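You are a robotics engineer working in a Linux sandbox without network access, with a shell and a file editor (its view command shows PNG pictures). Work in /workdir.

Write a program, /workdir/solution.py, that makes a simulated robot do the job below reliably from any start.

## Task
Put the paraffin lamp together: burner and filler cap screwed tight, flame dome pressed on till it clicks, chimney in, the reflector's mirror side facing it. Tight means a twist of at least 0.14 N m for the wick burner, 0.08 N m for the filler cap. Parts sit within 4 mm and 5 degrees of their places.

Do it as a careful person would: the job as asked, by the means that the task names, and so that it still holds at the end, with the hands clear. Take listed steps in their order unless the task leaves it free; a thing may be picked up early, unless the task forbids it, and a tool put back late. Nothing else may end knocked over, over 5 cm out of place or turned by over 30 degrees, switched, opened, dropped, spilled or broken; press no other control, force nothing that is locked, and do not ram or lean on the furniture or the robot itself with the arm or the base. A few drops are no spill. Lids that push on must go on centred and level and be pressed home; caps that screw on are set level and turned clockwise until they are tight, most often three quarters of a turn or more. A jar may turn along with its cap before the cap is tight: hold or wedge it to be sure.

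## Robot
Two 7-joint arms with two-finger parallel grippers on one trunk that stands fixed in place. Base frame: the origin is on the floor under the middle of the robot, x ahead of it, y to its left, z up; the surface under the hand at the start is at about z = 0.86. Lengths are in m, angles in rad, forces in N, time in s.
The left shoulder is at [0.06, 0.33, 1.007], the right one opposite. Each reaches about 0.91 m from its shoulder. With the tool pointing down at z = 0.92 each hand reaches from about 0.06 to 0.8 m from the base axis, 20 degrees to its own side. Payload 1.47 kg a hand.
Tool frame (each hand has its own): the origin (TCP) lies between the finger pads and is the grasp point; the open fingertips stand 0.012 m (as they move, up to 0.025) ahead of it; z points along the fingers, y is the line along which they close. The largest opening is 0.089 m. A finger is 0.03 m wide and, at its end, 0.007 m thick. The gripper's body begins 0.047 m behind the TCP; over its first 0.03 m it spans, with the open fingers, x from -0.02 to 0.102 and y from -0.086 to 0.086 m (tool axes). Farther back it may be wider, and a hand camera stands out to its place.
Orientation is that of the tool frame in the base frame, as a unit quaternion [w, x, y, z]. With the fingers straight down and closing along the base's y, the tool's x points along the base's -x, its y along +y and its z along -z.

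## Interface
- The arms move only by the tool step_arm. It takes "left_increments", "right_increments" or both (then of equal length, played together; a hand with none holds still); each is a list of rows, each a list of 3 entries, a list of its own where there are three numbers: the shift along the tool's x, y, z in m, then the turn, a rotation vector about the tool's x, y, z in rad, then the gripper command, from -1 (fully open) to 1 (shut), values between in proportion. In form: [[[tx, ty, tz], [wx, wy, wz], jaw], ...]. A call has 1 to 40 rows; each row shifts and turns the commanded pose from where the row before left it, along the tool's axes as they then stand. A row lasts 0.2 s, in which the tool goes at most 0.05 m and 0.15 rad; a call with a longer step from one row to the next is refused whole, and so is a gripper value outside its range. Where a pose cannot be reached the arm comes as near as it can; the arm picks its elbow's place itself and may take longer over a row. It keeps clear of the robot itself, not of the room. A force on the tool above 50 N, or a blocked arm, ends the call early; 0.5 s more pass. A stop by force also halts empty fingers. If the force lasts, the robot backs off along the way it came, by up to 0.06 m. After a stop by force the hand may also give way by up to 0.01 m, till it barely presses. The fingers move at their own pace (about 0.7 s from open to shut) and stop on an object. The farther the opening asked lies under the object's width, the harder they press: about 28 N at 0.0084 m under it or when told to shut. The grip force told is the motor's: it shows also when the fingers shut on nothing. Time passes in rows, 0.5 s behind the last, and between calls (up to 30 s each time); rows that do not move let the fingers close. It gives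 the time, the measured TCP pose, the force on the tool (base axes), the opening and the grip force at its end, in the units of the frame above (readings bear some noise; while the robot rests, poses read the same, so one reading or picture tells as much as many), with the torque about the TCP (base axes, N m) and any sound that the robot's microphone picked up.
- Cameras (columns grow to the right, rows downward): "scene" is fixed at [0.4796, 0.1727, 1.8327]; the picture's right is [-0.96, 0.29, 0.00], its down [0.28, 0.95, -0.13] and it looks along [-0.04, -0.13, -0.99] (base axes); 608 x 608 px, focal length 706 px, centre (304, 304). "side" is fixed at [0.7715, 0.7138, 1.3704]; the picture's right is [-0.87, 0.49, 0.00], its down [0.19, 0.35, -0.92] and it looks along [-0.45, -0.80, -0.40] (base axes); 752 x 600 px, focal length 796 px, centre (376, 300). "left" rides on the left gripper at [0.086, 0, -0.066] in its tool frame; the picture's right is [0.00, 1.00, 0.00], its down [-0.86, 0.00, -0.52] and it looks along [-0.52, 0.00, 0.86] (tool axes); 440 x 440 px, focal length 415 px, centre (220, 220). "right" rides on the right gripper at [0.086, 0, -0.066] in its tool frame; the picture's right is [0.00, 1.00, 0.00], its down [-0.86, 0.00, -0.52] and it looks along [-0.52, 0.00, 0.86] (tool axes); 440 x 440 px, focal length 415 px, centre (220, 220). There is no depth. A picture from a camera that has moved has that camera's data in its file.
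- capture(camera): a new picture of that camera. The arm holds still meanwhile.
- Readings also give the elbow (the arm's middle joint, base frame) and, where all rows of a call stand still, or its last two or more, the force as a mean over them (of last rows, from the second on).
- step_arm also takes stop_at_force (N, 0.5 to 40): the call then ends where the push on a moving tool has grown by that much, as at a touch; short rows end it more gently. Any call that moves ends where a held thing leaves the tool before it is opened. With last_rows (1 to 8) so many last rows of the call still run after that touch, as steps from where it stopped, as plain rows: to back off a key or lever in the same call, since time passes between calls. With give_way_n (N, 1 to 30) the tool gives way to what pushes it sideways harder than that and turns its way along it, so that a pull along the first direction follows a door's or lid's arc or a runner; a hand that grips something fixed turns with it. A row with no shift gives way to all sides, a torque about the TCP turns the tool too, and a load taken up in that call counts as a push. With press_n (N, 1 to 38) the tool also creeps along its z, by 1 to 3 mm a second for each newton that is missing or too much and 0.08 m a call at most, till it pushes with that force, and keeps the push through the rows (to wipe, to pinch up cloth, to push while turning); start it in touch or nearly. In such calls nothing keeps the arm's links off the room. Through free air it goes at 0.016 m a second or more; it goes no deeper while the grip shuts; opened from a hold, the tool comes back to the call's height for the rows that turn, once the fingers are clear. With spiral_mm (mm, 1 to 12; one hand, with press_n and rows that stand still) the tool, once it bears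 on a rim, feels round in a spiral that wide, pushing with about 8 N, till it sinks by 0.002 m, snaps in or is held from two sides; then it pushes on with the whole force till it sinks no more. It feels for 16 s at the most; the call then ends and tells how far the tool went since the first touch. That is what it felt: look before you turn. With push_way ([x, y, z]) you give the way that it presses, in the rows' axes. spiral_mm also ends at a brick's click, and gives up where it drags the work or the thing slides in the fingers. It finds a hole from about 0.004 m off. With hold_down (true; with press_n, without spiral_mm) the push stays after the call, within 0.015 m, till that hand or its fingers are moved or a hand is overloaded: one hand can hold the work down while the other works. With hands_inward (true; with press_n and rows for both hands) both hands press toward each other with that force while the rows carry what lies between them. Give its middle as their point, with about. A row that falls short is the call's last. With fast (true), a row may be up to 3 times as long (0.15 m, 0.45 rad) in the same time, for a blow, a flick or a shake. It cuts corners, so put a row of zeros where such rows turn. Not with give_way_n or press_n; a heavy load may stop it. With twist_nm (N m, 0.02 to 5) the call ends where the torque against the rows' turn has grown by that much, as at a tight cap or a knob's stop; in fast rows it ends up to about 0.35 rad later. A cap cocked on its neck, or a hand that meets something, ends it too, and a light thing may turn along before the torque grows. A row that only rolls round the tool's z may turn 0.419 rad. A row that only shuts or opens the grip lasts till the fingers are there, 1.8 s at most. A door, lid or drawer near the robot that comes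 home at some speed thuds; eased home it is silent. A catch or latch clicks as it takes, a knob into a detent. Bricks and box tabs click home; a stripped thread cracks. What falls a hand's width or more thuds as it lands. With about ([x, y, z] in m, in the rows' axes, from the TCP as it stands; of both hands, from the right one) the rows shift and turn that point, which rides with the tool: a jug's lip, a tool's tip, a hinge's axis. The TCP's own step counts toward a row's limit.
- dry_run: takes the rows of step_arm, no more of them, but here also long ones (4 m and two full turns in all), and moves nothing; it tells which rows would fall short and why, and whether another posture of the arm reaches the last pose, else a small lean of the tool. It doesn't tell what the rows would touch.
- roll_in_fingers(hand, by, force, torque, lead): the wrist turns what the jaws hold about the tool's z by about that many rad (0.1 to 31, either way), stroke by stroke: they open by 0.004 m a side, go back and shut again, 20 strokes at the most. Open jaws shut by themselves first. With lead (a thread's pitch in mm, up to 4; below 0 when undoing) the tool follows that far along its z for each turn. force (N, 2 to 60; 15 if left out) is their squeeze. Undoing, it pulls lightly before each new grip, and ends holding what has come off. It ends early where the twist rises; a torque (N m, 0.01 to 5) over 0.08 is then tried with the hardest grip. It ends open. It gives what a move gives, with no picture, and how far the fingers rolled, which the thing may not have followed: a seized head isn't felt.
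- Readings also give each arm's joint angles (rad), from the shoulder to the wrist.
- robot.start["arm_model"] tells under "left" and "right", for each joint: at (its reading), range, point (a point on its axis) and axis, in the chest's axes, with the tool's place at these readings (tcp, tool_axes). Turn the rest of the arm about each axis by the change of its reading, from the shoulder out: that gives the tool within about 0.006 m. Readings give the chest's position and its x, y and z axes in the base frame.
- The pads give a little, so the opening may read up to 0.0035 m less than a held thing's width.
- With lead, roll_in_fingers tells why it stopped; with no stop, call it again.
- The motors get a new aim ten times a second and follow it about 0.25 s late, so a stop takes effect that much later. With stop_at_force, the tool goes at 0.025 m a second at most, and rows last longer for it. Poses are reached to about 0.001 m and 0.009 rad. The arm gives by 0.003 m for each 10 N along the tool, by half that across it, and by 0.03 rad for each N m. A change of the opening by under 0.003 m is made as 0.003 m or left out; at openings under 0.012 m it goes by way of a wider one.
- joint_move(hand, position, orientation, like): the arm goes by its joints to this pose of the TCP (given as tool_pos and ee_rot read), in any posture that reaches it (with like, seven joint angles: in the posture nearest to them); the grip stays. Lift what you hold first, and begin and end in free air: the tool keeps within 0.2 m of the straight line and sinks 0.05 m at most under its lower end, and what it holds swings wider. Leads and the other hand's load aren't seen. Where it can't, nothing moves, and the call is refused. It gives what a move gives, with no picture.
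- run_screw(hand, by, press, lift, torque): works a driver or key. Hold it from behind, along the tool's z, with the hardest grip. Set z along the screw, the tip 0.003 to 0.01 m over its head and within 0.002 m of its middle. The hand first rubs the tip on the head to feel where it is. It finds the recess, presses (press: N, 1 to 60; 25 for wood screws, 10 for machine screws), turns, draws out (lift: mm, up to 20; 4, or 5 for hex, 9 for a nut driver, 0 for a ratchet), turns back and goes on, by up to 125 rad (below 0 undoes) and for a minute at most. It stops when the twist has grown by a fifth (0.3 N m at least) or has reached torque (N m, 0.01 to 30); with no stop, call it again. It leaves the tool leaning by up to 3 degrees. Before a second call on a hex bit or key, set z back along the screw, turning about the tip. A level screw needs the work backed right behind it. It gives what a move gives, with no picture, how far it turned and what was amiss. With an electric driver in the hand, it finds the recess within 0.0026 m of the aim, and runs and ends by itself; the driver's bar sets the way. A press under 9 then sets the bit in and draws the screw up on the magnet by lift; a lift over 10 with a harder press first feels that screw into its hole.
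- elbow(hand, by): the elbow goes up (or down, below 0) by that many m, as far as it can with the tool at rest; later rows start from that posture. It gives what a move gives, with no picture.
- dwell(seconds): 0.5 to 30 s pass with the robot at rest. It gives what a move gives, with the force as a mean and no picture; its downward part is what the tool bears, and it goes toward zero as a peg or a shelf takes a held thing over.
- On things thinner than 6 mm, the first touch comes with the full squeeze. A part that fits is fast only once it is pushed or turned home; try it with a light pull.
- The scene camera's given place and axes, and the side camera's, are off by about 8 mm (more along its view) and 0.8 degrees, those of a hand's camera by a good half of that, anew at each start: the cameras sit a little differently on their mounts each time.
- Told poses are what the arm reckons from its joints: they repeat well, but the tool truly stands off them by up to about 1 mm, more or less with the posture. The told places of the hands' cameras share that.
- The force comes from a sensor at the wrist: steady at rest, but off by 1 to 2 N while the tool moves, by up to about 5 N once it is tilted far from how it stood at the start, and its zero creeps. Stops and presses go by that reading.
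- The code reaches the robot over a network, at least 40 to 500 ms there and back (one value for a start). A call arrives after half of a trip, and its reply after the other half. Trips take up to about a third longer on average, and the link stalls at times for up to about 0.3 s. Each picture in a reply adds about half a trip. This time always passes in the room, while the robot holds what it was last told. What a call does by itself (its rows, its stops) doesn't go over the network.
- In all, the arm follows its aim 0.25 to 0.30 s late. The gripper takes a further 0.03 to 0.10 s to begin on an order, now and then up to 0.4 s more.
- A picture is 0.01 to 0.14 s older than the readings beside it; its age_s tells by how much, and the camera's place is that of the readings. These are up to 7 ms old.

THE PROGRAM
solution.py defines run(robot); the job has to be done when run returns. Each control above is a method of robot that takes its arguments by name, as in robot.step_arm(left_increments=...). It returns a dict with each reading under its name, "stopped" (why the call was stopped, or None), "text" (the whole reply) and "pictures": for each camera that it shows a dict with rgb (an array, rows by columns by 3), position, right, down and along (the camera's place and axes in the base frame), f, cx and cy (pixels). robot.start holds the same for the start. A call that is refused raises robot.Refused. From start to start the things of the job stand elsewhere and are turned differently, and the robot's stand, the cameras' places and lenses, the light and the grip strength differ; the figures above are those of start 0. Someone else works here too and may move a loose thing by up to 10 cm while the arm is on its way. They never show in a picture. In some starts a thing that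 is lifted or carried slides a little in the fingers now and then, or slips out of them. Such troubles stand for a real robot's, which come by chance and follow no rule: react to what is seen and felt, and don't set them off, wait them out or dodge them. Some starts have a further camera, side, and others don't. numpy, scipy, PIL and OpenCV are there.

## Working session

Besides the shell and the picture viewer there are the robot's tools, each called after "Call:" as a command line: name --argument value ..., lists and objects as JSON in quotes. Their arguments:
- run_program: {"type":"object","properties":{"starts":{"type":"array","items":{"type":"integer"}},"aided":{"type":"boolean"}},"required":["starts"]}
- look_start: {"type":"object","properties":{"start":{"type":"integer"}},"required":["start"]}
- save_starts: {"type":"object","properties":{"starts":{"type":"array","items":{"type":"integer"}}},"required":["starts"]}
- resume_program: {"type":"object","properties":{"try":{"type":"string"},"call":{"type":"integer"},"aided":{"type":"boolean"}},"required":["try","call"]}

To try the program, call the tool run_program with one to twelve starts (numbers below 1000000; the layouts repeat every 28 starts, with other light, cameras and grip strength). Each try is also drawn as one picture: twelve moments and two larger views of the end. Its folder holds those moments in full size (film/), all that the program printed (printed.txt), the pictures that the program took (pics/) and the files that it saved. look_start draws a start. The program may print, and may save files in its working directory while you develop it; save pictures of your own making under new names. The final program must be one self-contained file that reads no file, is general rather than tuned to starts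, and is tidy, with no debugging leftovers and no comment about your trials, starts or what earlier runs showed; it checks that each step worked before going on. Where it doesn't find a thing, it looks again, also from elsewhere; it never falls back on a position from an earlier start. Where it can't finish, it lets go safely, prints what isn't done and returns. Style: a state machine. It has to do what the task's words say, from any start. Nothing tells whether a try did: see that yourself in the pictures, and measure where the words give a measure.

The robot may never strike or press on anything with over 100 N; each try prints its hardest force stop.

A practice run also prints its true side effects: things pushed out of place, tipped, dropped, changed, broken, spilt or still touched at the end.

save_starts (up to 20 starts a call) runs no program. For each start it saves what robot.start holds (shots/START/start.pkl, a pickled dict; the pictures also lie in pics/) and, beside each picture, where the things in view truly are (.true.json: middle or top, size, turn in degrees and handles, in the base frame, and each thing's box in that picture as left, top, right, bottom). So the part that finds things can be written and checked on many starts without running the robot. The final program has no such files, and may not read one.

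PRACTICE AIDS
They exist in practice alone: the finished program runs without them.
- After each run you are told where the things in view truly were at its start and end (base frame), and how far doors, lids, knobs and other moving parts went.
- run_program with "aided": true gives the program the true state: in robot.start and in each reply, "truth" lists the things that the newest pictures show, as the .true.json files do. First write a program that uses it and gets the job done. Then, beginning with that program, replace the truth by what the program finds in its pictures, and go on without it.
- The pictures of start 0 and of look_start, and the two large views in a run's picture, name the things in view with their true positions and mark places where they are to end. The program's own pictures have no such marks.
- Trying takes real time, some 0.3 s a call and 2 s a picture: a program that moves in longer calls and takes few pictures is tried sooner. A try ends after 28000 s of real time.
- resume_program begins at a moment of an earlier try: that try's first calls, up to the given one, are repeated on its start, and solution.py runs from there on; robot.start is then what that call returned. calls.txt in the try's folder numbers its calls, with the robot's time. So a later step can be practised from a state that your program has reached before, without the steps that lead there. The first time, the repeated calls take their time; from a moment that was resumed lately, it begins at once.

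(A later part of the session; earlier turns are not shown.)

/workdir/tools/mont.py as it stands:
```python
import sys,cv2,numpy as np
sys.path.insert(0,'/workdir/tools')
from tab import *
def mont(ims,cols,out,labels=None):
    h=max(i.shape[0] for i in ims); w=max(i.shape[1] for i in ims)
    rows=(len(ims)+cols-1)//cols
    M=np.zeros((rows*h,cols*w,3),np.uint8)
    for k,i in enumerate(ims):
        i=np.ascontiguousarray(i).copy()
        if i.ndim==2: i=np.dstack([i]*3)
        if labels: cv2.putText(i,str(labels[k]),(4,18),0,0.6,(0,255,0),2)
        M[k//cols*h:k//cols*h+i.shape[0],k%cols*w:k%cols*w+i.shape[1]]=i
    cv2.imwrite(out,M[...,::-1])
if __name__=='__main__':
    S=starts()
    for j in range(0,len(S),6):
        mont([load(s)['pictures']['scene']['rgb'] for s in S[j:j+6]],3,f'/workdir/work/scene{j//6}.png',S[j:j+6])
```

```bash
cd /workdir; ls runs/017_start18 | head -40; ls runs/017_start18/views | wc -l; cat work/rp.py; cat work/t14.py; cat work/t17.py; cat work/t18.py; cat work/t19.py; cat work/ed.py; df -h . | tail -1; du -sh runs
```

```text
calls.pkl
calls.txt
film.png
log.txt
printed.txt
solution.py
state0083.pkl
state0132.pkl
state0159.pkl
state0205.pkl
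state0229.pkl
state0261.pkl
state0290.pkl
state0323.pkl
state0353.pkl
state0385.pkl
state0415.pkl
state0447.pkl
state0477.pkl
state0512.pkl
state0526.pkl
state0542.pkl
state0562.pkl
state0577.pkl
state0597.pkl
state0612.pkl
state0627.pkl
state0666.pkl
views
129
from dev import *
exec(src())
np.set_printoptions(precision=4,suppress=True,linewidth=200)
import glob
class R:
    class Refused(Exception): pass
def rundir(r): return sorted(glob.glob('/workdir/runs/%s'%(r.replace('_','_start') if '_' in r else r+'*')))[0]
def restore(j,d):
    b=j.bench; j.rig.reading=d['reading']
    for t in (b.board,b.tank,*b.parts):
        for k,x in d['things'][t.name].items(): setattr(t,k,x)
    for c,m in d['mounts'].items(): j.eyes.mounts[c].change=m.copy()
    for c,(bo,ta) in d['palettes'].items():
        p=Palette.__new__(Palette); p.board,p.table=bo,ta; j.eyes.palettes[c]=p
    for h,l in d['load'].items(): j.rig.load[h]=l and Load([p for p in b.parts if p.name==l[0]][0],Grasp(*l[1]))
    for h in HANDS: j.rig.aim[h]=j.rig.tool(h)
    if 'empty' in d: b.clutter.empty=np.unpackbits(d['empty'])[:b.clutter.empty.size].reshape(b.clutter.empty.shape)>0; b.clutter.rebuild(b.things())
def job(r):
    rb=R(); s=int(rundir(r).split('start')[-1]); rb.start=load(s%28 if s%28!=3 else 31); return Job(rb)
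def rec(r,n): return pickle.load(open(rundir(r)+'/views/%04d.pkl'%n,'rb'))
def view(j,r,n,sort=False):
    d=rec(r,n); restore(j,d); rig=j.rig
    v=View(d['pic'],j.eyes.mounts[d['camera']],[(Gripper.at(rig.width(h)),rig.tool(h)) for h in HANDS],np.vstack([rig.balls(h) for h in HANDS])); v.n=n; v.d=d; v.camera=d['camera']
    if sort: v.masks=j.eyes.palettes[d['camera']].sort(v,j.bench.board)
    return v
def calls(r): return pickle.load(open(rundir(r)+'/calls.pkl','rb'))
if __name__=='__main__':
    r=sys.argv[1]; j=job(r); ims=[]; N=eval(sys.argv[2])
    for n in N:
        v=view(j,r,n); T=j.bench.things()
        ims.append(overlay(v,[(t,t.pose) for t in T],np.array(v.rgb.shape[:2])/2,v.rgb.shape[0]/2,out=int(sys.argv[4]) if len(sys.argv)>4 else 600,others=T,raw=len(sys.argv)>5))
    mont(ims,int(sys.argv[3]) if len(sys.argv)>3 else 3,'m.png',N)
from rp import *
def why(j,p,pose,gap=PICK_GAP,top=14):
    rig=j.rig; pl=j.planner; rows=[]
    for n,g in enumerate(p.grasps):
        tools=pose@np.array([yaw(s) for s in p.spins])@g.pose; paths=pl.path(tools)
        for h in HANDS:
            room=np.array([rig.hand_room(h,paths[:,k],g.width+gap,skip=[p],alone=True) for k in range(5)])
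            for i in np.flatnonzero(room.min(0)>-0.004):
                arm=rig.arms[h]; ok=[]; ar=[]
                for k in range(5):
                    q,good=arm.solve(np.tile(paths[i,k],(4,1,1)),arm.seeds(paths[i,k][None])[0]); ok.append(int(good.any())); ar.append(rig.arm_room(h,q[good],[p],True).max() if good.any() else -1)
                rows.append((sum(ok)*0.01+min(room[:,i].min(),0.005),h,n,'lean %.0f'%np.degrees(np.arctan2(-g.pose[0,2],-g.pose[2,2])),'w %.0f'%(g.width*1000),'z',tools[i][:3,2].round(2),'y',tools[i][:3,1].round(2),'room',(room[:,i]*1000).round(0),ok,(np.array(ar)*1000).round(0)))
    rows.sort(key=lambda r:-r[0]); print(len(rows))
    for r in rows[:top]: print(*r[1:])
if __name__=='__main__':
    r=sys.argv[1]; j=job(r); restore(j,pickle.load(open(rundir(r)+'/state%04d.pkl'%int(sys.argv[2]),'rb'))); p=j.bench.parts[int(sys.argv[3])]
    why(j,p,p.pose)
from t16 import *
PO=pickle.load(open('poses.pkl','rb'))
def prep(a):
    r,n,k=a.split(':'); j=job(r); restore(j,pickle.load(open(rundir(r)+'/state%04d.pkl'%int(n),'rb'))); b=j.bench; s=int(r.split('_')[1]); k=int(k)
    for t in b.parts:
        if t.pose is None or t is not b.parts[k]: t.pose=PO[s][t.name]
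    b.parts[-1].pose=b.stands(b.parts[-1])[0]
    for t in b.parts[:k]: t.mounted=t.fastened=True
    b.move_tank(b.tank.pose); b.wary=False; b.clutter.rebuild(b.things(),0.9); return j,b,b.parts[k]
def limit(j,p,T,w):
    g=Gripper.at(w); P=carry(T,g.points); out=[]
    for name,d in [('table',P[:,2]-TABLE),('clutter',j.bench.clutter.distance(P))]+[(t.name,t.distance(P)) for t in j.bench.things([p])]:
        d=d-g.pads; i=d.argmin()
        if d[i]<0.008: out.append('%s %.1f @%s'%(name,d[i]*1000,(g.points[i]*1000).round(0)))
    return out
if __name__=='__main__':
    j,b,p=prep('016_27:154:1'); print(p.pose[:3,3],b.stands(b.parts[-1])[0][:3,3])
    for n,g in enumerate(p.grasps):
        if g.pose[2,2]<-0.999:
            tools=p.pose@np.array([yaw(s) for s in p.spins])@g.pose; room=j.rig.hand_room('left',tools,g.width+PICK_GAP,skip=[p],alone=True); i=room.argmax()
            print(n,(g.pose[:3,3]*1000).round(0),round(g.cost,2),tools[i][:3,0].round(2),tools[i][:3,3].round(3),limit(j,p,tools[i],g.width+PICK_GAP))
    j,b,p=prep('016_31:130:3')
    for n,g in enumerate(p.grasps):
        if abs(g.width-0.0498)<1e-3:
            tools=p.pose@np.array([yaw(s) for s in p.spins])@g.pose; room=j.rig.hand_room('left',tools,g.width+PICK_GAP,skip=[p],alone=True); i=room.argmax()
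            print(n,(g.pose[:3,3]*1000).round(0),round(g.cost,2),tools[i][:3,2].round(2),tools[i][:3,3].round(3),limit(j,p,tools[i],g.width+PICK_GAP))
    c=b.clutter; h=((c.field<-0.015)*np.arange(1,46)).max(2); print(np.round(c.CORNER[1]+0.01*np.arange(62,82),2)); 
    for i in range(56,72): print('%.2f'%(c.CORNER[0]+0.01*i),' '.join('%2d'%x for x in h[i,62:82]))
from t17 import *
j,b,p=prep('016_31:130:3'); base=[g for g in p.grasps if abs(g.width-0.0498)>1e-3]
for band in ((0,18.5),(0,12),(0,8)):
  for gap in (14,8):
    PICK_GAP=gap*MM; j,b,p=prep('016_31:130:3')
    p.grasps=base+[g for g in band_grasps(*band,24.9,0,175,24.9,2.0) if p.admits(g)]
    G=dict(enumerate(p.grasps))
    print(band,gap,[(h,round(np.degrees(np.arctan2(-G[n].pose[0,2],-G[n].pose[2,2]))),(G[n].pose[:3,3]*1000).round(0).tolist(),round(m.cost,1)) for h in HANDS for n,m in j.planner.options(h,p,p.pose,G,gap*MM).items()])
print([(round(np.degrees(np.arctan2(-g.pose[0,2],-g.pose[2,2]))),p.admits(g)) for g in band_grasps(0,12,24.9,0,175,24.9,2.0) if g.pose[0,2]<0])
from t17 import *
j,b,p=prep('016_27:154:1'); t0=time.time(); P=j.planner.clearing(p); print(P.hand,P.part.name,P.cost,time.time()-t0)
P.part.held=True; j.rig.load[P.hand]=Load(P.part,P.grasp); Q=j.planner.plan(p); print(Q.hand,Q.cost,Q.spot,Q.pick.path[2])
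j,b,p=prep('016_31:130:3'); trial(j,p)
def sub(f,a,b):
    s=open('/workdir/src/'+f).read(); assert s.count(a)==1,(f,a,s.count(a)); open('/workdir/src/'+f,'w').write(s.replace(a,b))
def cut(f,a,b,new):
    s=open('/workdir/src/'+f).read(); assert s.count(a)==1,(f,a,s.count(a)); i=s.index(a); k=s.index(b,i+1) if b else len(s); open('/workdir/src/'+f,'w').write(s[:i]+new+s[k:])
/dev/vda        252G  3.4G   78G   5% /
1.8G	runs
```

```bash
cd /workdir; cat runs/017_start18/log.txt | cut -c1-220
```

```text
   0.0 CALIBRATE None #0 (1 s real)
  60.5   tank at [0.5477 0.0745 0.9124] tilt 0.0 | err [ 0.7 -0.5 -0.6] tt 0 yaw -0.34
  60.5   mount left [-2.   4.3  0.1  3.3 10.3  5. ]
  60.5   mount right [-3.2  1.   3.   0.4 -2.   1.7]
  60.5   mount scene [-1.9 -5.5  7.4  2.9 -5.8 -7.8]
  60.5 SURVEY None #38 (95 s real)
  91.9   shows reflector True [(46, 0.57), (49, 0.44)] at [0.6453 0.2297 0.951 ] tilt 2.4 | err [ 0.3 -0.3  1. ] tt 2
 106.3   shows chimney True [(52, 0.59), (56, 0.6)] at [0.8283 0.3143 0.8903] tilt 88.9 | err [-0.7  0.3  1.3] tt 89
 120.9   shows wick burner False [(59, 0.3), (63, 0.29)] at [ 0.6402 -0.1686  0.8848] tilt 75.3 | err [18.2 15.4 -4.2] tt 75
 130.3   shows wick burner True [(59, 0.57), (63, 0.37), (68, 0.64)] at [ 0.6221 -0.184   0.8869] tilt 73.9 | err [ 0.1 -0.  -2.1] tt 75
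 144.3   shows flame dome True [(71, 0.54), (75, 0.59)] at [ 0.446  -0.1498  0.8808] tilt 27.3 | err [ 0.   0.2 -0.2] tt 26
 159.5   shows filler cap True [(79, 0.59), (83, 0.67)] at [ 0.4385 -0.091   0.8733] tilt 29.4 | err [ 0.5 -0.  -0.7] tt 30
 159.5 CHOOSE wick burner #83 (259 s real)
 159.5   plan None
 169.2   plan None
 175.5   plan None
 182.9   plan ('right', 1.4, 'tool tilt 1', 'lean 75', 0.0576, None)
 182.9 PICK wick burner #94 (295 s real)
 198.3   confirm #103 [ 0.8 -1.6 -0.1] at [ 0.6221 -0.184   0.8869] tilt 73.9 | err [ 0.1 -0.  -2.1] tt 75
 205.3   hold right 0.0564 part in tool [42.1  0.  23.2] [-0.966 -0.    -0.259]
 206.7 CARRY wick burner #107 (321 s real)
 209.2    #108 joint_move stop: stopped (right hand): the held thing left the tool; the commanded pose is now the measured one heard: None
Setback: the wick burner slipped out.
 209.2 RECOVER wick burner #108 (325 s real)
 210.4 SURVEY wick burner #109 (327 s real)
 216.3   gone filler cap 114
 232.8   shows wick burner True [(120, 0.75), (124, 0.66)] at [ 0.8162 -0.2426  0.8847] tilt 157.7 | err [ 2.2  1.4 -0.3] tt 158
 247.9   shows filler cap True [(128, 0.64), (132, 0.64)] at [ 0.4391 -0.0915  0.8729] tilt 29.3 | err [ 1.1 -0.5 -1.1] tt 30
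 247.9 CHOOSE wick burner #132 (403 s real)
 247.9   plan None
 256.6   plan None
 265.9   plan None
 271.1   plan None
 271.1   clearing None
 271.1   plan None
 271.1   clearing ('left', 'reflector', 0.3)
 271.1 PICK wick burner #146 (448 s real)
 285.3   confirm #153 [ 0.2  3.8 -0. ] at [0.6453 0.2297 0.951 ] tilt 2.4 | err [ 0.3 -0.3  1. ] tt 2
 291.4   hold left 0.0136 part in tool [ -0.   -4.8 124. ] [ 0. -0. -1.]
 292.8 HOLD_ASIDE wick burner #157 (485 s real)
 296.2 CHOOSE wick burner #159 (493 s real)
 296.2   plan None
 296.2   plan None
 296.2   plan None
 296.2   plan None
 296.2   clearing None
 296.2   plan None
 296.2   clearing None
Setback: no hand can get at the wick burner.
 296.2 RECOVER wick burner #159 (495 s real)
 296.2 SURVEY wick burner #159 (495 s real)
 296.2 SET_DOWN wick burner #159 (495 s real)
 296.2 CARRY reflector #159 (495 s real)
 302.3 ALIGN reflector #161 (506 s real)
 318.4   measure 0.63 [(163, 0.56), (169, 0.66), (173, 0.7)] misfit [ 0.7 32.   0.6] at [0.6486 0.229  0.9825] tilt 0.1 | err [0.6 0.  0.5] tt 0 | tank  err [ 0.7 -0.5 -0.6] tt 0
 318.4   hold left 0.0136 part in tool [  0.9  -5.3 137.5] [ 0.001 -0.003 -1.   ]
 318.4 LOWER reflector #173 (548 s real)
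 330.3    #175 step_arm stop: TOUCH heard: None
 330.3 RELEASE reflector #175 (572 s real)
 330.3   height 0.7 [-0.2 -0.4 -0.1]
 333.2 SURVEY reflector #177 (578 s real)
 342.3   gone filler cap 183
 358.6   shows reflector True [(188, 0.57), (191, 0.44)] at [0.6455 0.2292 0.951 ] tilt 2.4 | err [0.5 0.2 1. ] tt 2
 371.8   shows filler cap False [(194, 0.56), (198, 0.14)] at [ 0.6132 -0.319   0.8697] tilt 91.1 | err [ 175.2 -228.    -4.3] tt 30
 383.1   shows filler cap True [(194, 0.53), (198, -0.04), (205, 0.44)] at [ 0.6134 -0.3241  0.8707] tilt 90.0 | err [ 175.4 -233.1   -3.3] tt 30
 383.1 CHOOSE wick burner #205 (670 s real)
 383.1   plan None
 389.7   plan None
 398.0   plan None
 402.2   plan None
 402.2   clearing None
 402.2   plan None
 402.2   clearing ('left', 'reflector', 0.3)
 402.2 PICK wick burner #216 (706 s real)
 416.4   confirm #223 [ 0.1  3.9 -0. ] at [0.6455 0.2292 0.951 ] tilt 2.4 | err [0.5 0.2 1. ] tt 2
 422.3   hold left 0.0136 part in tool [ -0.   -4.8 124. ] [ 0.  0. -1.]
 423.7 HOLD_ASIDE wick burner #227 (743 s real)
 428.5 CHOOSE wick burner #229 (753 s real)
 428.5   plan None
 428.5   plan None
 428.5   plan None
 428.5   plan None
 428.5   clearing None
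 428.5   plan None
 428.5   clearing None
Setback: no hand can get at the wick burner.
 428.5 RECOVER wick burner #229 (755 s real)
 428.5 SURVEY wick burner #229 (755 s real)
 428.5 SET_DOWN wick burner #229 (755 s real)
 428.5 CARRY reflector #229 (755 s real)
 435.4 ALIGN reflector #231 (768 s real)
 452.4   measure 0.64 [(233, 0.57), (239, 0.67), (243, 0.68)] misfit [ 1.5 35.3  0.7] at [0.6483 0.2293 0.9857] tilt 0.7 | err [ 0.3 -0.7  1.7] tt 1 | tank  err [ 0.7 -0.5 -0.6] tt 0
 452.4   hold left 0.0136 part in tool [  2.8  -4.9 134.2] [-0.012 -0.004 -1.   ]
 452.4 LOWER reflector #243 (809 s real)
 464.0    #245 step_arm stop: TOUCH heard: None
 464.0 RELEASE reflector #245 (831 s real)
 464.0   height 1.4 [-0.8 -0.2  0.7]
 466.8 SURVEY reflector #247 (836 s real)
 490.6   shows reflector True [(258, 0.57), (261, 0.44)] at [0.6454 0.2295 0.9509] tilt 2.4 | err [ 0.4 -0.5  0.9] tt 2
 490.6 CHOOSE wick burner #261 (878 s real)
 490.6   plan None
 497.2   plan None
 504.2   plan None
 515.8   plan None
 515.8   clearing None
 515.8   plan None
 515.8   clearing ('left', 'reflector', 0.3)
 515.8 PICK wick burner #277 (929 s real)
 528.7   confirm #284 [ 0.1  3.9 -0. ] at [0.6454 0.2295 0.9509] tilt 2.4 | err [ 0.4 -0.5  0.9] tt 2
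 533.7   hold left 0.0136 part in tool [ -0.   -4.8 124. ] [ 0. -0. -1.]
 535.1 HOLD_ASIDE wick burner #288 (967 s real)
 538.5 CHOOSE wick burner #290 (974 s real)
 538.5   plan None
 538.5   plan None
 538.5   plan None
 538.5   plan None
 538.5   clearing None
 538.5   plan None
 538.5   clearing None
Setback: no hand can get at the wick burner.
 538.5 RECOVER wick burner #290 (976 s real)
 538.5 SURVEY wick burner #290 (976 s real)
 538.5 SET_DOWN wick burner #290 (976 s real)
 538.5 CARRY reflector #290 (976 s real)
 545.3 ALIGN reflector #292 (992 s real)
 562.1   measure 0.64 [(294, 0.58), (300, 0.65), (305, 0.71)] misfit [ 3.3 39.9  0.5] at [0.6469 0.2324 0.9903] tilt 0.4 | err [-0.1 -0.6  1.3] tt 0 | tank  err [ 0.7 -0.5 -0.6] tt 0
 562.1   hold left 0.0136 part in tool [ -1.   -4.6 128.9] [ 0.005 -0.003 -1.   ]
 562.1 LOWER reflector #305 (1036 s real)
 574.1    #307 step_arm stop: TOUCH heard: None
 574.1 RELEASE reflector #307 (1059 s real)
 574.1   height 1.3 [-1.1 -0.1  0.2]
 577.0 SURVEY reflector #309 (1065 s real)
 600.7   shows reflector True [(320, 0.59), (323, 0.45)] at [0.6455 0.2293 0.951 ] tilt 2.4 | err [0.5 0.3 1. ] tt 2
 600.7 CHOOSE wick burner #323 (1113 s real)
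 600.7   plan None
 606.4   plan None
 612.6   plan None
 628.3   plan None
 628.3   clearing None
 628.3   plan None
 628.3   clearing ('left', 'reflector', 0.3)
 628.3 PICK wick burner #340 (1170 s real)
 642.6   confirm #347 [ 0.1  5.4 -0. ] at [0.6455 0.2293 0.951 ] tilt 2.4 | err [0.5 0.3 1. ] tt 2
 648.9   hold left 0.0136 part in tool [ -0.   -4.8 124. ] [ 0. -0. -1.]
 650.3 HOLD_ASIDE wick burner #351 (1210 s real)
 654.3 CHOOSE wick burner #353 (1219 s real)
 654.3   plan None
 654.3   plan None
 654.3   plan None
 654.3   plan None
 654.3   clearing None
 654.3   plan None
 654.3   clearing None
Setback: no hand can get at the wick burner.
 654.3 RECOVER wick burner #353 (1221 s real)
 654.3 SURVEY wick burner #353 (1221 s real)
 654.3 SET_DOWN wick burner #353 (1221 s real)
 654.3 CARRY reflector #353 (1221 s real)
 661.2 ALIGN reflector #355 (1237 s real)
 678.9   measure 0.59 [(357, 0.54), (363, 0.58), (367, 0.64)] misfit [ 0.5 37.5  0.3] at [0.6473 0.2289 0.988 ] tilt 0.3 | err [ 1.3 -1.1  3. ] tt 1 | tank  err [ 0.7 -0.5 -0.6] tt 0
 678.9   hold left 0.0136 part in tool [  2.8  -5.5 131.8] [-0.001 -0.    -1.   ]
 678.9 LOWER reflector #367 (1284 s real)
 690.6    #369 step_arm stop: TOUCH heard: None
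 690.6 RELEASE reflector #369 (1310 s real)
 690.6   height 2.9 [-1.2  0.6  0.9]
 693.5 SURVEY reflector #371 (1317 s real)
 718.2   shows reflector True [(382, 0.59), (385, 0.41)] at [0.6457 0.2293 0.951 ] tilt 2.0 | err [-0.3  0.3  1. ] tt 1
 718.2 CHOOSE wick burner #385 (1369 s real)
 718.2   plan None
 724.4   plan None
 730.7   plan None
 743.9   plan None
 743.9   clearing None
 743.9   plan None
 743.9   clearing ('left', 'reflector', 0.3)
 743.9 PICK wick burner #402 (1419 s real)
 757.6   confirm #409 [-0.1  3.7  0. ] at [0.6457 0.2293 0.951 ] tilt 2.0 | err [-0.3  0.3  1. ] tt 1
 763.6   hold left 0.0136 part in tool [  0.   -4.8 124. ] [ 0.  0. -1.]
 765.1 HOLD_ASIDE wick burner #413 (1452 s real)
 768.4 CHOOSE wick burner #415 (1459 s real)
 768.4   plan None
 768.4   plan None
 768.4   plan None
 768.4   plan None
 768.4   clearing None
 768.4   plan None
 768.4   clearing None
Setback: no hand can get at the wick burner.
 768.4 RECOVER wick burner #415 (1462 s real)
 768.4 SURVEY wick burner #415 (1462 s real)
 768.4 SET_DOWN wick burner #415 (1462 s real)
 768.4 CARRY reflector #415 (1462 s real)
 774.6 ALIGN reflector #417 (1472 s real)
 792.3   measure 0.65 [(419, 0.57), (424, 0.71), (429, 0.7)] misfit [ 0.9 43.3  0.3] at [0.6463 0.229  0.9937] tilt 0.1 | err [ 0.3 -1.   0.7] tt 0 | tank  err [ 0.7 -0.5 -0.6] tt 0
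 792.3   hold left 0.0136 part in tool [  0.7  -4.5 126.1] [ 0.003 -0.005 -1.   ]
 792.3 LOWER reflector #429 (1516 s real)
 804.5    #431 step_arm stop: TOUCH heard: None
 804.5 RELEASE reflector #431 (1536 s real)
 804.5   height 1.2 [-1.7  0.1  0.4]
 807.3 SURVEY reflector #433 (1542 s real)
 831.3   shows reflector True [(444, 0.57), (447, 0.41)] at [0.6453 0.2297 0.951 ] tilt 2.4 | err [ 0.3 -0.3  1. ] tt 2
 831.3 CHOOSE wick burner #447 (1582 s real)
 831.3   plan None
 838.6   plan None
 846.8   plan None
 861.5   plan None
 861.5   clearing None
 861.5   plan None
 861.5   clearing ('left', 'reflector', 0.3)
 861.5 PICK wick burner #464 (1629 s real)
 876.1   confirm #471 [ 0.3  4.7 -0.1] at [0.6453 0.2297 0.951 ] tilt 2.4 | err [ 0.3 -0.3  1. ] tt 2
 881.1   hold left 0.0136 part in tool [ -0.   -4.8 124. ] [ 0.  0. -1.]
 882.6 HOLD_ASIDE wick burner #475 (1658 s real)
 886.0 CHOOSE wick burner #477 (1664 s real)
 886.0   plan None
 886.0   plan None
 886.0   plan None
 886.0   plan None
 886.0   clearing None
 886.0   plan None
 886.0   clearing None
Setback: no hand can get at the wick burner.
 886.0 RECOVER wick burner #477 (1666 s real)
 886.0 SURVEY wick burner #477 (1666 s real)
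 886.0 SET_DOWN wick burner #477 (1666 s real)
 886.0 CARRY reflector #477 (1666 s real)
 892.9 ALIGN reflector #479 (1677 s real)
 908.7   measure 0.64 [(481, 0.56), (486, 0.68), (490, 0.71)] misfit [ 1.1 45.4  0.7] at [0.6464 0.2299 0.9958] tilt 0.5 | err [-0.6 -0.1  0.8] tt 0 | tank  err [ 0.7 -0.5 -0.6] tt 0
 908.7   hold left 0.0136 part in tool [ -0.1  -4.2 123.8] [ 0.005 -0.005 -1.   ]
 908.7 LOWER reflector #490 (1712 s real)
 919.3    #492 step_arm stop: TOUCH heard: None
 921.3    #494 step_arm stop: TOUCH heard: None
 925.4    #496 step_arm stop: TOUCH heard: None
 925.4 RELEASE reflector #496 (1740 s real)
 925.4   height 0.8 [-1.3  0.2  0.6]
 928.2 SURVEY reflector #498 (1744 s real)
 953.5   shows reflector True [(509, 0.58), (512, 0.42)] at [0.6452 0.2292 0.951 ] tilt 2.4 | err [0.2 0.2 1. ] tt 2
 953.5 CHOOSE filler cap #512 (1782 s real)
 953.5   plan None
 959.1   plan None
 965.0   plan None
 969.2   plan None
 969.2   clearing None
 969.2   plan None
 969.2   clearing None
Setback: no hand can get at the filler cap.
 969.2 RECOVER filler cap #521 (1805 s real)
 969.2 SURVEY filler cap #521 (1805 s real)
 977.5 CHOOSE filler cap #526 (1817 s real)
 977.5   plan None
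 984.3   plan None
 992.2   plan None
 996.1   plan None
 996.1   clearing None
 996.1   plan None
 996.1   clearing None
Setback: no hand can get at the filler cap.
 996.1 RECOVER filler cap #538 (1844 s real)
 996.1 SURVEY filler cap #538 (1844 s real)
1001.2 CHOOSE filler cap #542 (1852 s real)
1001.2   plan None
1007.0   plan None
1019.2   plan None
1026.1   plan None
1026.1   clearing None
1026.1   plan None
1026.1   clearing None
Setback: no hand can get at the filler cap.
1026.1 RECOVER filler cap #558 (1887 s real)
1026.1 SURVEY filler cap #558 (1887 s real)
1032.7 CHOOSE filler cap #562 (1897 s real)
1032.7   plan None
1038.9   plan None
1046.9   plan None
1050.7   plan None
1050.7   clearing None
1050.7   plan None
1050.7   clearing None
Setback: no hand can get at the filler cap.
1050.7 RECOVER filler cap #573 (1922 s real)
1050.7 SURVEY filler cap #573 (1922 s real)
1057.5 CHOOSE filler cap #577 (1931 s real)
1057.5   plan None
1063.6   plan None
1075.5   plan None
1082.6   plan None
1082.6   clearing None
1082.6   plan None
1082.6   clearing None
Setback: no hand can get at the filler cap.
1082.6 RECOVER filler cap #593 (1967 s real)
1082.6 SURVEY filler cap #593 (1967 s real)
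1088.3 CHOOSE filler cap #597 (1975 s real)
1088.3   plan None
1093.7   plan None
1101.7   plan None
1105.5   plan None
1105.5   clearing None
1105.5   plan None
1105.5   clearing None
Setback: no hand can get at the filler cap.
1105.5 RECOVER filler cap #608 (2000 s real)
1105.5 SURVEY filler cap #608 (2000 s real)
1112.2 CHOOSE filler cap #612 (2010 s real)
1112.2   plan None
1118.0   plan None
1126.0   plan None
1130.0   plan None
1130.0   clearing None
1130.0   plan None
1130.0   clearing None
Setback: no hand can get at the filler cap.
1130.0 RECOVER filler cap #623 (2033 s real)
1130.0 SURVEY filler cap #623 (2033 s real)
1136.7 CHOOSE reflector #627 (2043 s real)
1136.7   plan ('left', 0.4, 'tool tilt 15', 'lean 15', 0.0137, None)
1136.7 PICK reflector #627 (2043 s real)
1144.6   confirm #632 [-0.1  0.9  0.1] at [0.6452 0.2292 0.951 ] tilt 2.4 | err [0.2 0.2 1. ] tt 2
1150.9   hold left 0.0136 part in tool [-27.2  -4.8 120.4] [ 0.259  0.    -0.966]
1152.3 CARRY reflector #636 (2064 s real)
1154.4 ALIGN reflector #638 (2068 s real)
1169.5   measure 0.66 [(640, 0.6), (645, 0.64), (649, 0.76)] misfit [ 0.8 44.1  0.4] at [0.6048 0.0739 1.0492] tilt 0.3 | err [-0.2 -0.1  0.2] tt 0 | tank  err [-0.1 -0.7 -0.6] tt 0
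1169.5   hold left 0.0136 part in tool [-27.8  -4.6 121.2] [ 0.259 -0.001 -0.966]
1169.5 LOWER reflector #649 (2100 s real)
1181.2    #651 step_arm stop: TOUCH heard: None
1181.2 RELEASE reflector #651 (2119 s real)
1181.2   height -0.8 [-1.8  1.5  0.4]
1184.0 FASTEN reflector #653 (2124 s real)
1184.0 CHECK reflector #653 (2124 s real)
1200.4   measure 0.72 [(660, 0.63), (664, 0.74)] misfit [ 0.3 -0.5  1.2] at [0.6017 0.0743 1.0045] tilt 1.2 | err [-0.3  0.3  0.5] tt 2 | tank  err [-0.7 -0.  -0.6] tt 0
1200.4 SURVEY reflector #664 (2149 s real)
1200.4 FINISH reflector #664 (2149 s real)
1205.7 REPORT reflector #666 (2157 s real)
Not done: wick burner, filler cap, flame dome, chimney.
```

```bash
cd /workdir/work; export OMP_NUM_THREADS=1; cat dev.py | head -60; cat t16.py; cat t15.py; python t14.py 017_18 83 1
```

```text
import sys,pickle,glob,time; sys.path.insert(0,'/workdir/tools')
from mont import *
def src(*pre):
    return ''.join(open(f).read()+'\n\n' for f in sorted(glob.glob('/workdir/src/*.py')) if not pre or f.split('/')[-1][:2] in pre)
def overlay(view,items,c=None,half=None,out=600,others=(),raw=False):
    G=sys.modules['__main__'].__dict__
    uv=[view.project(G['carry'](p,G['visible_edges'](t,p,view,others)[0])) for t,p in items]
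    if c is None:
        a=view.project(G['carry'](items[0][1],items[0][0].points)); c=(a.min(0)+a.max(0))/2; half=half or np.ptp(a,axis=0).max()*0.6+5
    sc=out/2/half; A=np.array([[sc,0,-(c[0]-half)*sc],[0,sc,-(c[1]-half)*sc]],float)
    im=cv2.warpAffine(view.rgb,A,(out,out),flags=cv2.INTER_CUBIC)
    if not raw:
        for u in np.vstack(uv)*sc+A[:,2]: cv2.circle(im,tuple(u.round().astype(int)),1,(0,255,255),-1)
    return im
from t14 import *
def trial(j,p):
    b=j.bench; b.wary=False
    for k in range(3):
        t0=time.time()
        for trust in (1,.9,.5,.25):
            b.clutter.rebuild(b.things(),trust); P=j.planner.plan(p)
            if P: break
        if not P: print('   ',p.name,'NO PLAN',round(time.time()-t0,1)); why(j,p,p.pose,top=6); break
        T=P.pick.path[2]
        print('   ',p.name,'trust',trust,P.hand,'cost %.1f (%.1f %.1f)'%(P.cost,P.pick.cost,P.grasp.cost),'z',T[:3,2].round(2),'at',T[:3,3].round(3),'w',round(P.grasp.width,3),'' if P.spot is None else P.spot[:3,3].round(2),round(time.time()-t0,1),'s')
        if P.spot is None: break
        p.pose=P.spot
if __name__=='__main__':
  PO=pickle.load(open('poses.pkl','rb'))
  for a in sys.argv[1:]:
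    r,n,k=a.split(':'); j=job(r); restore(j,pickle.load(open(rundir(r)+'/state%04d.pkl'%int(n),'rb'))); b=j.bench; s=int(r.split('_')[1]); k=int(k)
    for t in b.parts:
        if t.pose is None or t is not b.parts[k]: t.pose=PO[s][t.name]
    b.parts[-1].pose=b.stands(b.parts[-1])[0]
    for t in b.parts[:k]: t.mounted=t.fastened=True
    b.move_tank(b.tank.pose); print(a); trial(j,b.parts[k])
from rp import *
ims=[]
for a in sys.argv[1:]:
    r,n=a.split(':'); j=job(r); restore(j,pickle.load(open(rundir(r)+'/state%04d.pkl'%int(n),'rb'))); c=j.bench.clutter
    c.rebuild(j.bench.things(),1); f1=c.field.copy(); c.rebuild(j.bench.things(),0.99); f0=c.field.copy()
    v=view(j,r,5); g=c.CORNER+0.0025*np.moveaxis(np.mgrid[:400,:640,:1],0,-1)[:,:,0]
    ims.append(sample(v.rgb,v.project(g)))
    for f in (f0,f1):
        h=((f<-0.015)*np.arange(1,46)).max(2); im=cv2.applyColorMap((h*10).clip(0,255).astype(np.uint8),cv2.COLORMAP_JET)[...,::-1]
        ims.append(cv2.resize(im,(640,400),interpolation=cv2.INTER_NEAREST))
from PIL import Image
Image.fromarray(np.vstack([np.hstack(ims[i:i+3]) for i in range(0,len(ims),3)])).resize((1500,len(ims)//3*312)).save('m.png')
96
left 26 lean 30 w 27 z [-0.01 -0.   -1.  ] y [-0.03  1.   -0.  ] room [45. 24.  5. 20. 34.] [1, 1, 1, 1, 1] [ 88. 101. 121.  96. 111.]
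right 26 lean 30 w 27 z [-0.01 -0.   -1.  ] y [-0.03  1.   -0.  ] room [45. 24.  5. 20. 34.] [1, 1, 1, 1, 1] [ 99.  91. 121.  85.  96.]
left 39 lean -30 w 27 z [-0.01 -0.   -1.  ] y [ 0.03 -1.    0.  ] room [45. 24.  5. 20. 34.] [1, 1, 1, 1, 1] [ 99. 101. 121.  96. 111.]
right 39 lean -30 w 27 z [-0.01 -0.   -1.  ] y [ 0.03 -1.    0.  ] room [45. 24.  5. 20. 34.] [1, 1, 1, 1, 1] [ 99.  91. 121.  85.  96.]
left 31 lean 15 w 27 z [ 0.25  0.01 -0.97] y [-0.03  1.   -0.  ] room [45. 25.  3. 20. 34.] [1, 1, 1, 1, 1] [ 89. 102. 103. 111.  87.]
right 31 lean 15 w 27 z [ 0.25  0.01 -0.97] y [-0.03  1.   -0.  ] room [45. 25.  3. 20. 34.] [1, 1, 1, 1, 1] [128. 102.  87. 102. 110.]
left 37 lean -15 w 27 z [ 0.25  0.01 -0.97] y [ 0.03 -1.    0.  ] room [45. 25.  3. 20. 34.] [1, 1, 1, 1, 1] [ 89. 102. 103. 111.  87.]
right 37 lean -15 w 27 z [ 0.25  0.01 -0.97] y [ 0.03 -1.    0.  ] room [45. 25.  3. 20. 34.] [1, 1, 1, 1, 1] [128. 102.  87. 102. 110.]
left 27 lean 30 w 27 z [-0.01 -0.   -1.  ] y [-0.03  1.   -0.  ] room [43. 22.  2. 19. 31.] [1, 1, 1, 1, 1] [ 92. 106. 126. 101. 116.]
right 27 lean 30 w 27 z [-0.01 -0.   -1.  ] y [-0.03  1.   -0.  ] room [43. 22.  2. 19. 31.] [1, 1, 1, 1, 1] [101.  88.  74.  91.  99.]
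left 40 lean -30 w 27 z [-0.01 -0.   -1.  ] y [ 0.03 -1.    0.  ] room [43. 22.  2. 19. 31.] [1, 1, 1, 1, 1] [ 92. 106. 126. 101. 116.]
right 40 lean -30 w 27 z [-0.01 -0.   -1.  ] y [ 0.03 -1.    0.  ] room [43. 22.  2. 19. 31.] [1, 1, 1, 1, 1] [101.  88.  75.  91.  99.]
left 26 lean 30 w 27 z [ 0.01 -0.13 -0.99] y [-0.25  0.96 -0.13] room [46. 29.  2. 22. 37.] [1, 1, 1, 1, 1] [115. 101. 106.  93. 110.]
left 26 lean 30 w 27 z [ 0.    0.13 -0.99] y [0.2  0.97 0.13] room [38. 16.  2. 15. 29.] [1, 1, 1, 1, 1] [ 86. 103.  97.  98. 101.]
```

```bash
cd /workdir/work; export OMP_NUM_THREADS=1; python rp.py 017_18 "[114,183,194,198,205,120]" 3 600 raw && echo ok
```

```text
ok
```

View /workdir/work/m.png

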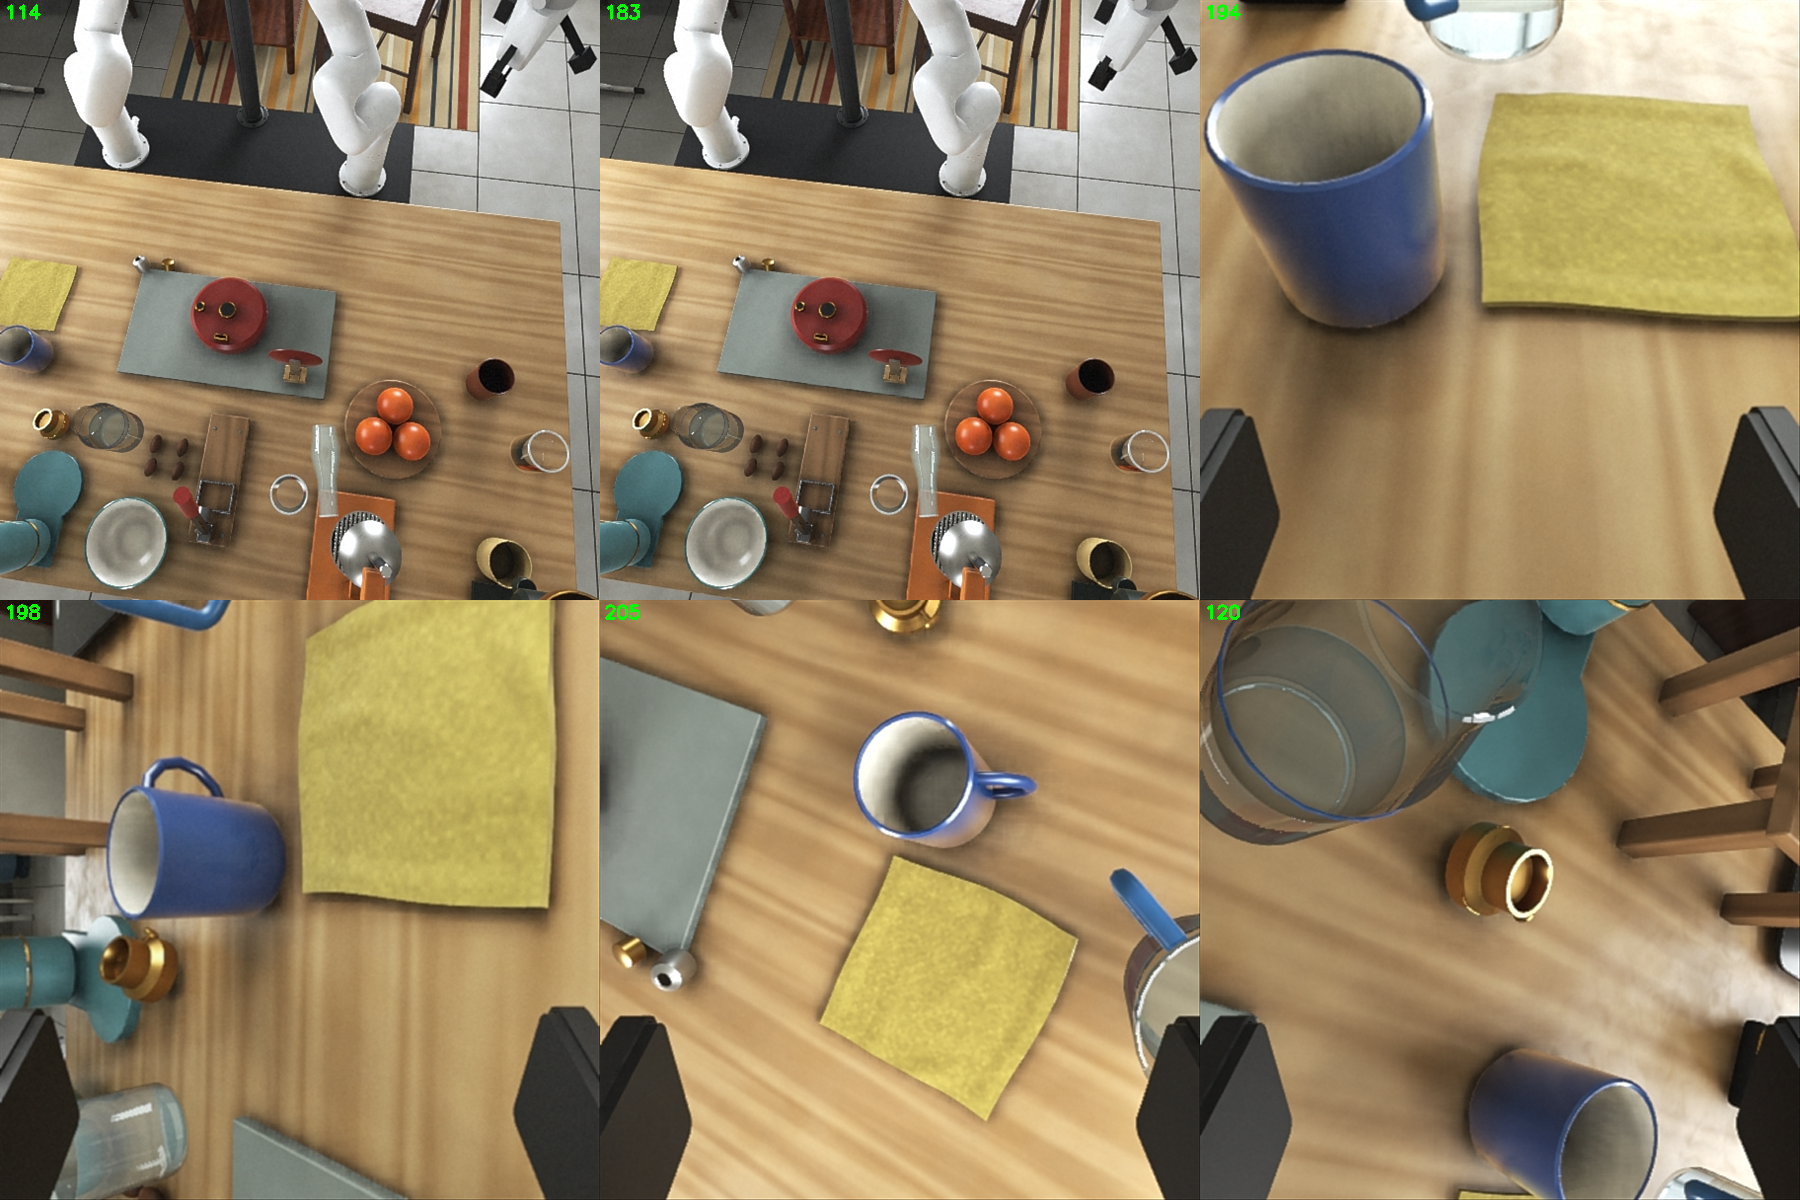

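```bash
cd /workdir/work; export OMP_NUM_THREADS=1; grep -l "slipped out" ../runs/*/log.txt; cat t10.py; python t10.py 017_18 103 110; grep -n -B3 -A8 "slipped out" ../runs/017_start22/log.txt | cut -c1-200
```

```text
../runs/017_start18/log.txt
../runs/017_start22/log.txt
../runs/017_start9/log.txt
from rp import *
r=sys.argv[1]; a,b=int(sys.argv[2]),int(sys.argv[3])
for n,k,arg,o in calls(r):
    if a<=n<=b:
        h=arg.get('hand') or ('left' if 'left_increments' in arg else 'right')
        print(n,k[:5],h[0],np.round(arg.get('position',[]),3),'pos',np.round(o[h+'_tool_pos'],3),'q',np.round(o[h+'_joint angles'],2),'F',o[h+'_wrist_force'],'w',o[h+'_gripper_width'],(o['stopped'] or '')[:20])
104 step_ r [] pos [ 0.621 -0.198  0.964] q [ 0.25  0.37 -0.01  1.57 -0.02  1.21 -1.19] F [0.2, -0.4, -0.7] w 0.0721 
105 step_ r [] pos [ 0.621 -0.2    0.904] q [ 0.24  0.41 -0.    1.68 -0.02  1.05 -1.19] F [0.3, -0.3, -0.4] w 0.0721 
106 step_ r [] pos [ 0.621 -0.2    0.904] q [ 0.24  0.41 -0.    1.68 -0.02  1.05 -1.19] F [0.5, -0.2, -0.2] w 0.0564 
107 step_ r [] pos [ 0.621 -0.2    0.948] q [ 0.24  0.37 -0.    1.61 -0.02  1.17 -1.19] F [0.3, -0.2, -1.3] w 0.0564 
108 joint r [0.536 0.078 1.125] pos [0.564 0.027 1.091] q [ 1.13  0.28 -0.22  1.7  -1.19  1.21 -1.27] F [-2.1, -0.6, 1.5] w 0.0 stopped (right hand)
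109 step_ r [] pos [0.565 0.025 1.089] q [ 1.13  0.28 -0.22  1.71 -1.19  1.22 -1.27] F [0.0, -1.3, 0.6] w 0.0149 
110 joint r [ 0.573 -0.295  1.179] pos [ 0.572 -0.296  1.18 ] q [ 0.59 -0.02 -0.18  1.67 -0.82  1.46 -0.91] F [-0.2, -0.8, 0.3] w 0.0149 
16- 196.6   hold right 0.0571 part in tool [ 0.   0.  47.4] [-0.  0. -1.]
17- 198.1 CARRY wick burner #98 (295 s real)
18- 199.6    #99 joint_move stop: stopped (right hand): the held thing left the tool; the commanded pose is now the measured one heard: None
19:Setback: the wick burner slipped out.
20- 199.6 RECOVER wick burner #99 (297 s real)
21- 200.9 SURVEY wick burner #100 (298 s real)
22- 223.6   shows wick burner True [(109, 0.53), (113, 0.61)] at [ 0.5187 -0.1364  0.8987] tilt 74.4 | err [ 0.7  0.6 -3.3] tt 74
23- 223.6 CHOOSE wick burner #113 (328 s real)
24- 223.6   plan ('left', 1.5, 'tool tilt 31', 'lean 60', 0.0576, None)
25- 223.6 PICK wick burner #113 (330 s real)
26- 239.7   confirm #120 [-1.5  0.7  1.1] at [ 0.5187 -0.1364  0.8987] tilt 74.4 | err [ 0.7  0.6 -3.3] tt 74
27- 246.2   hold left 0.0571 part in tool [38.9  0.  32.2] [-0.866 -0.    -0.5  ]
```

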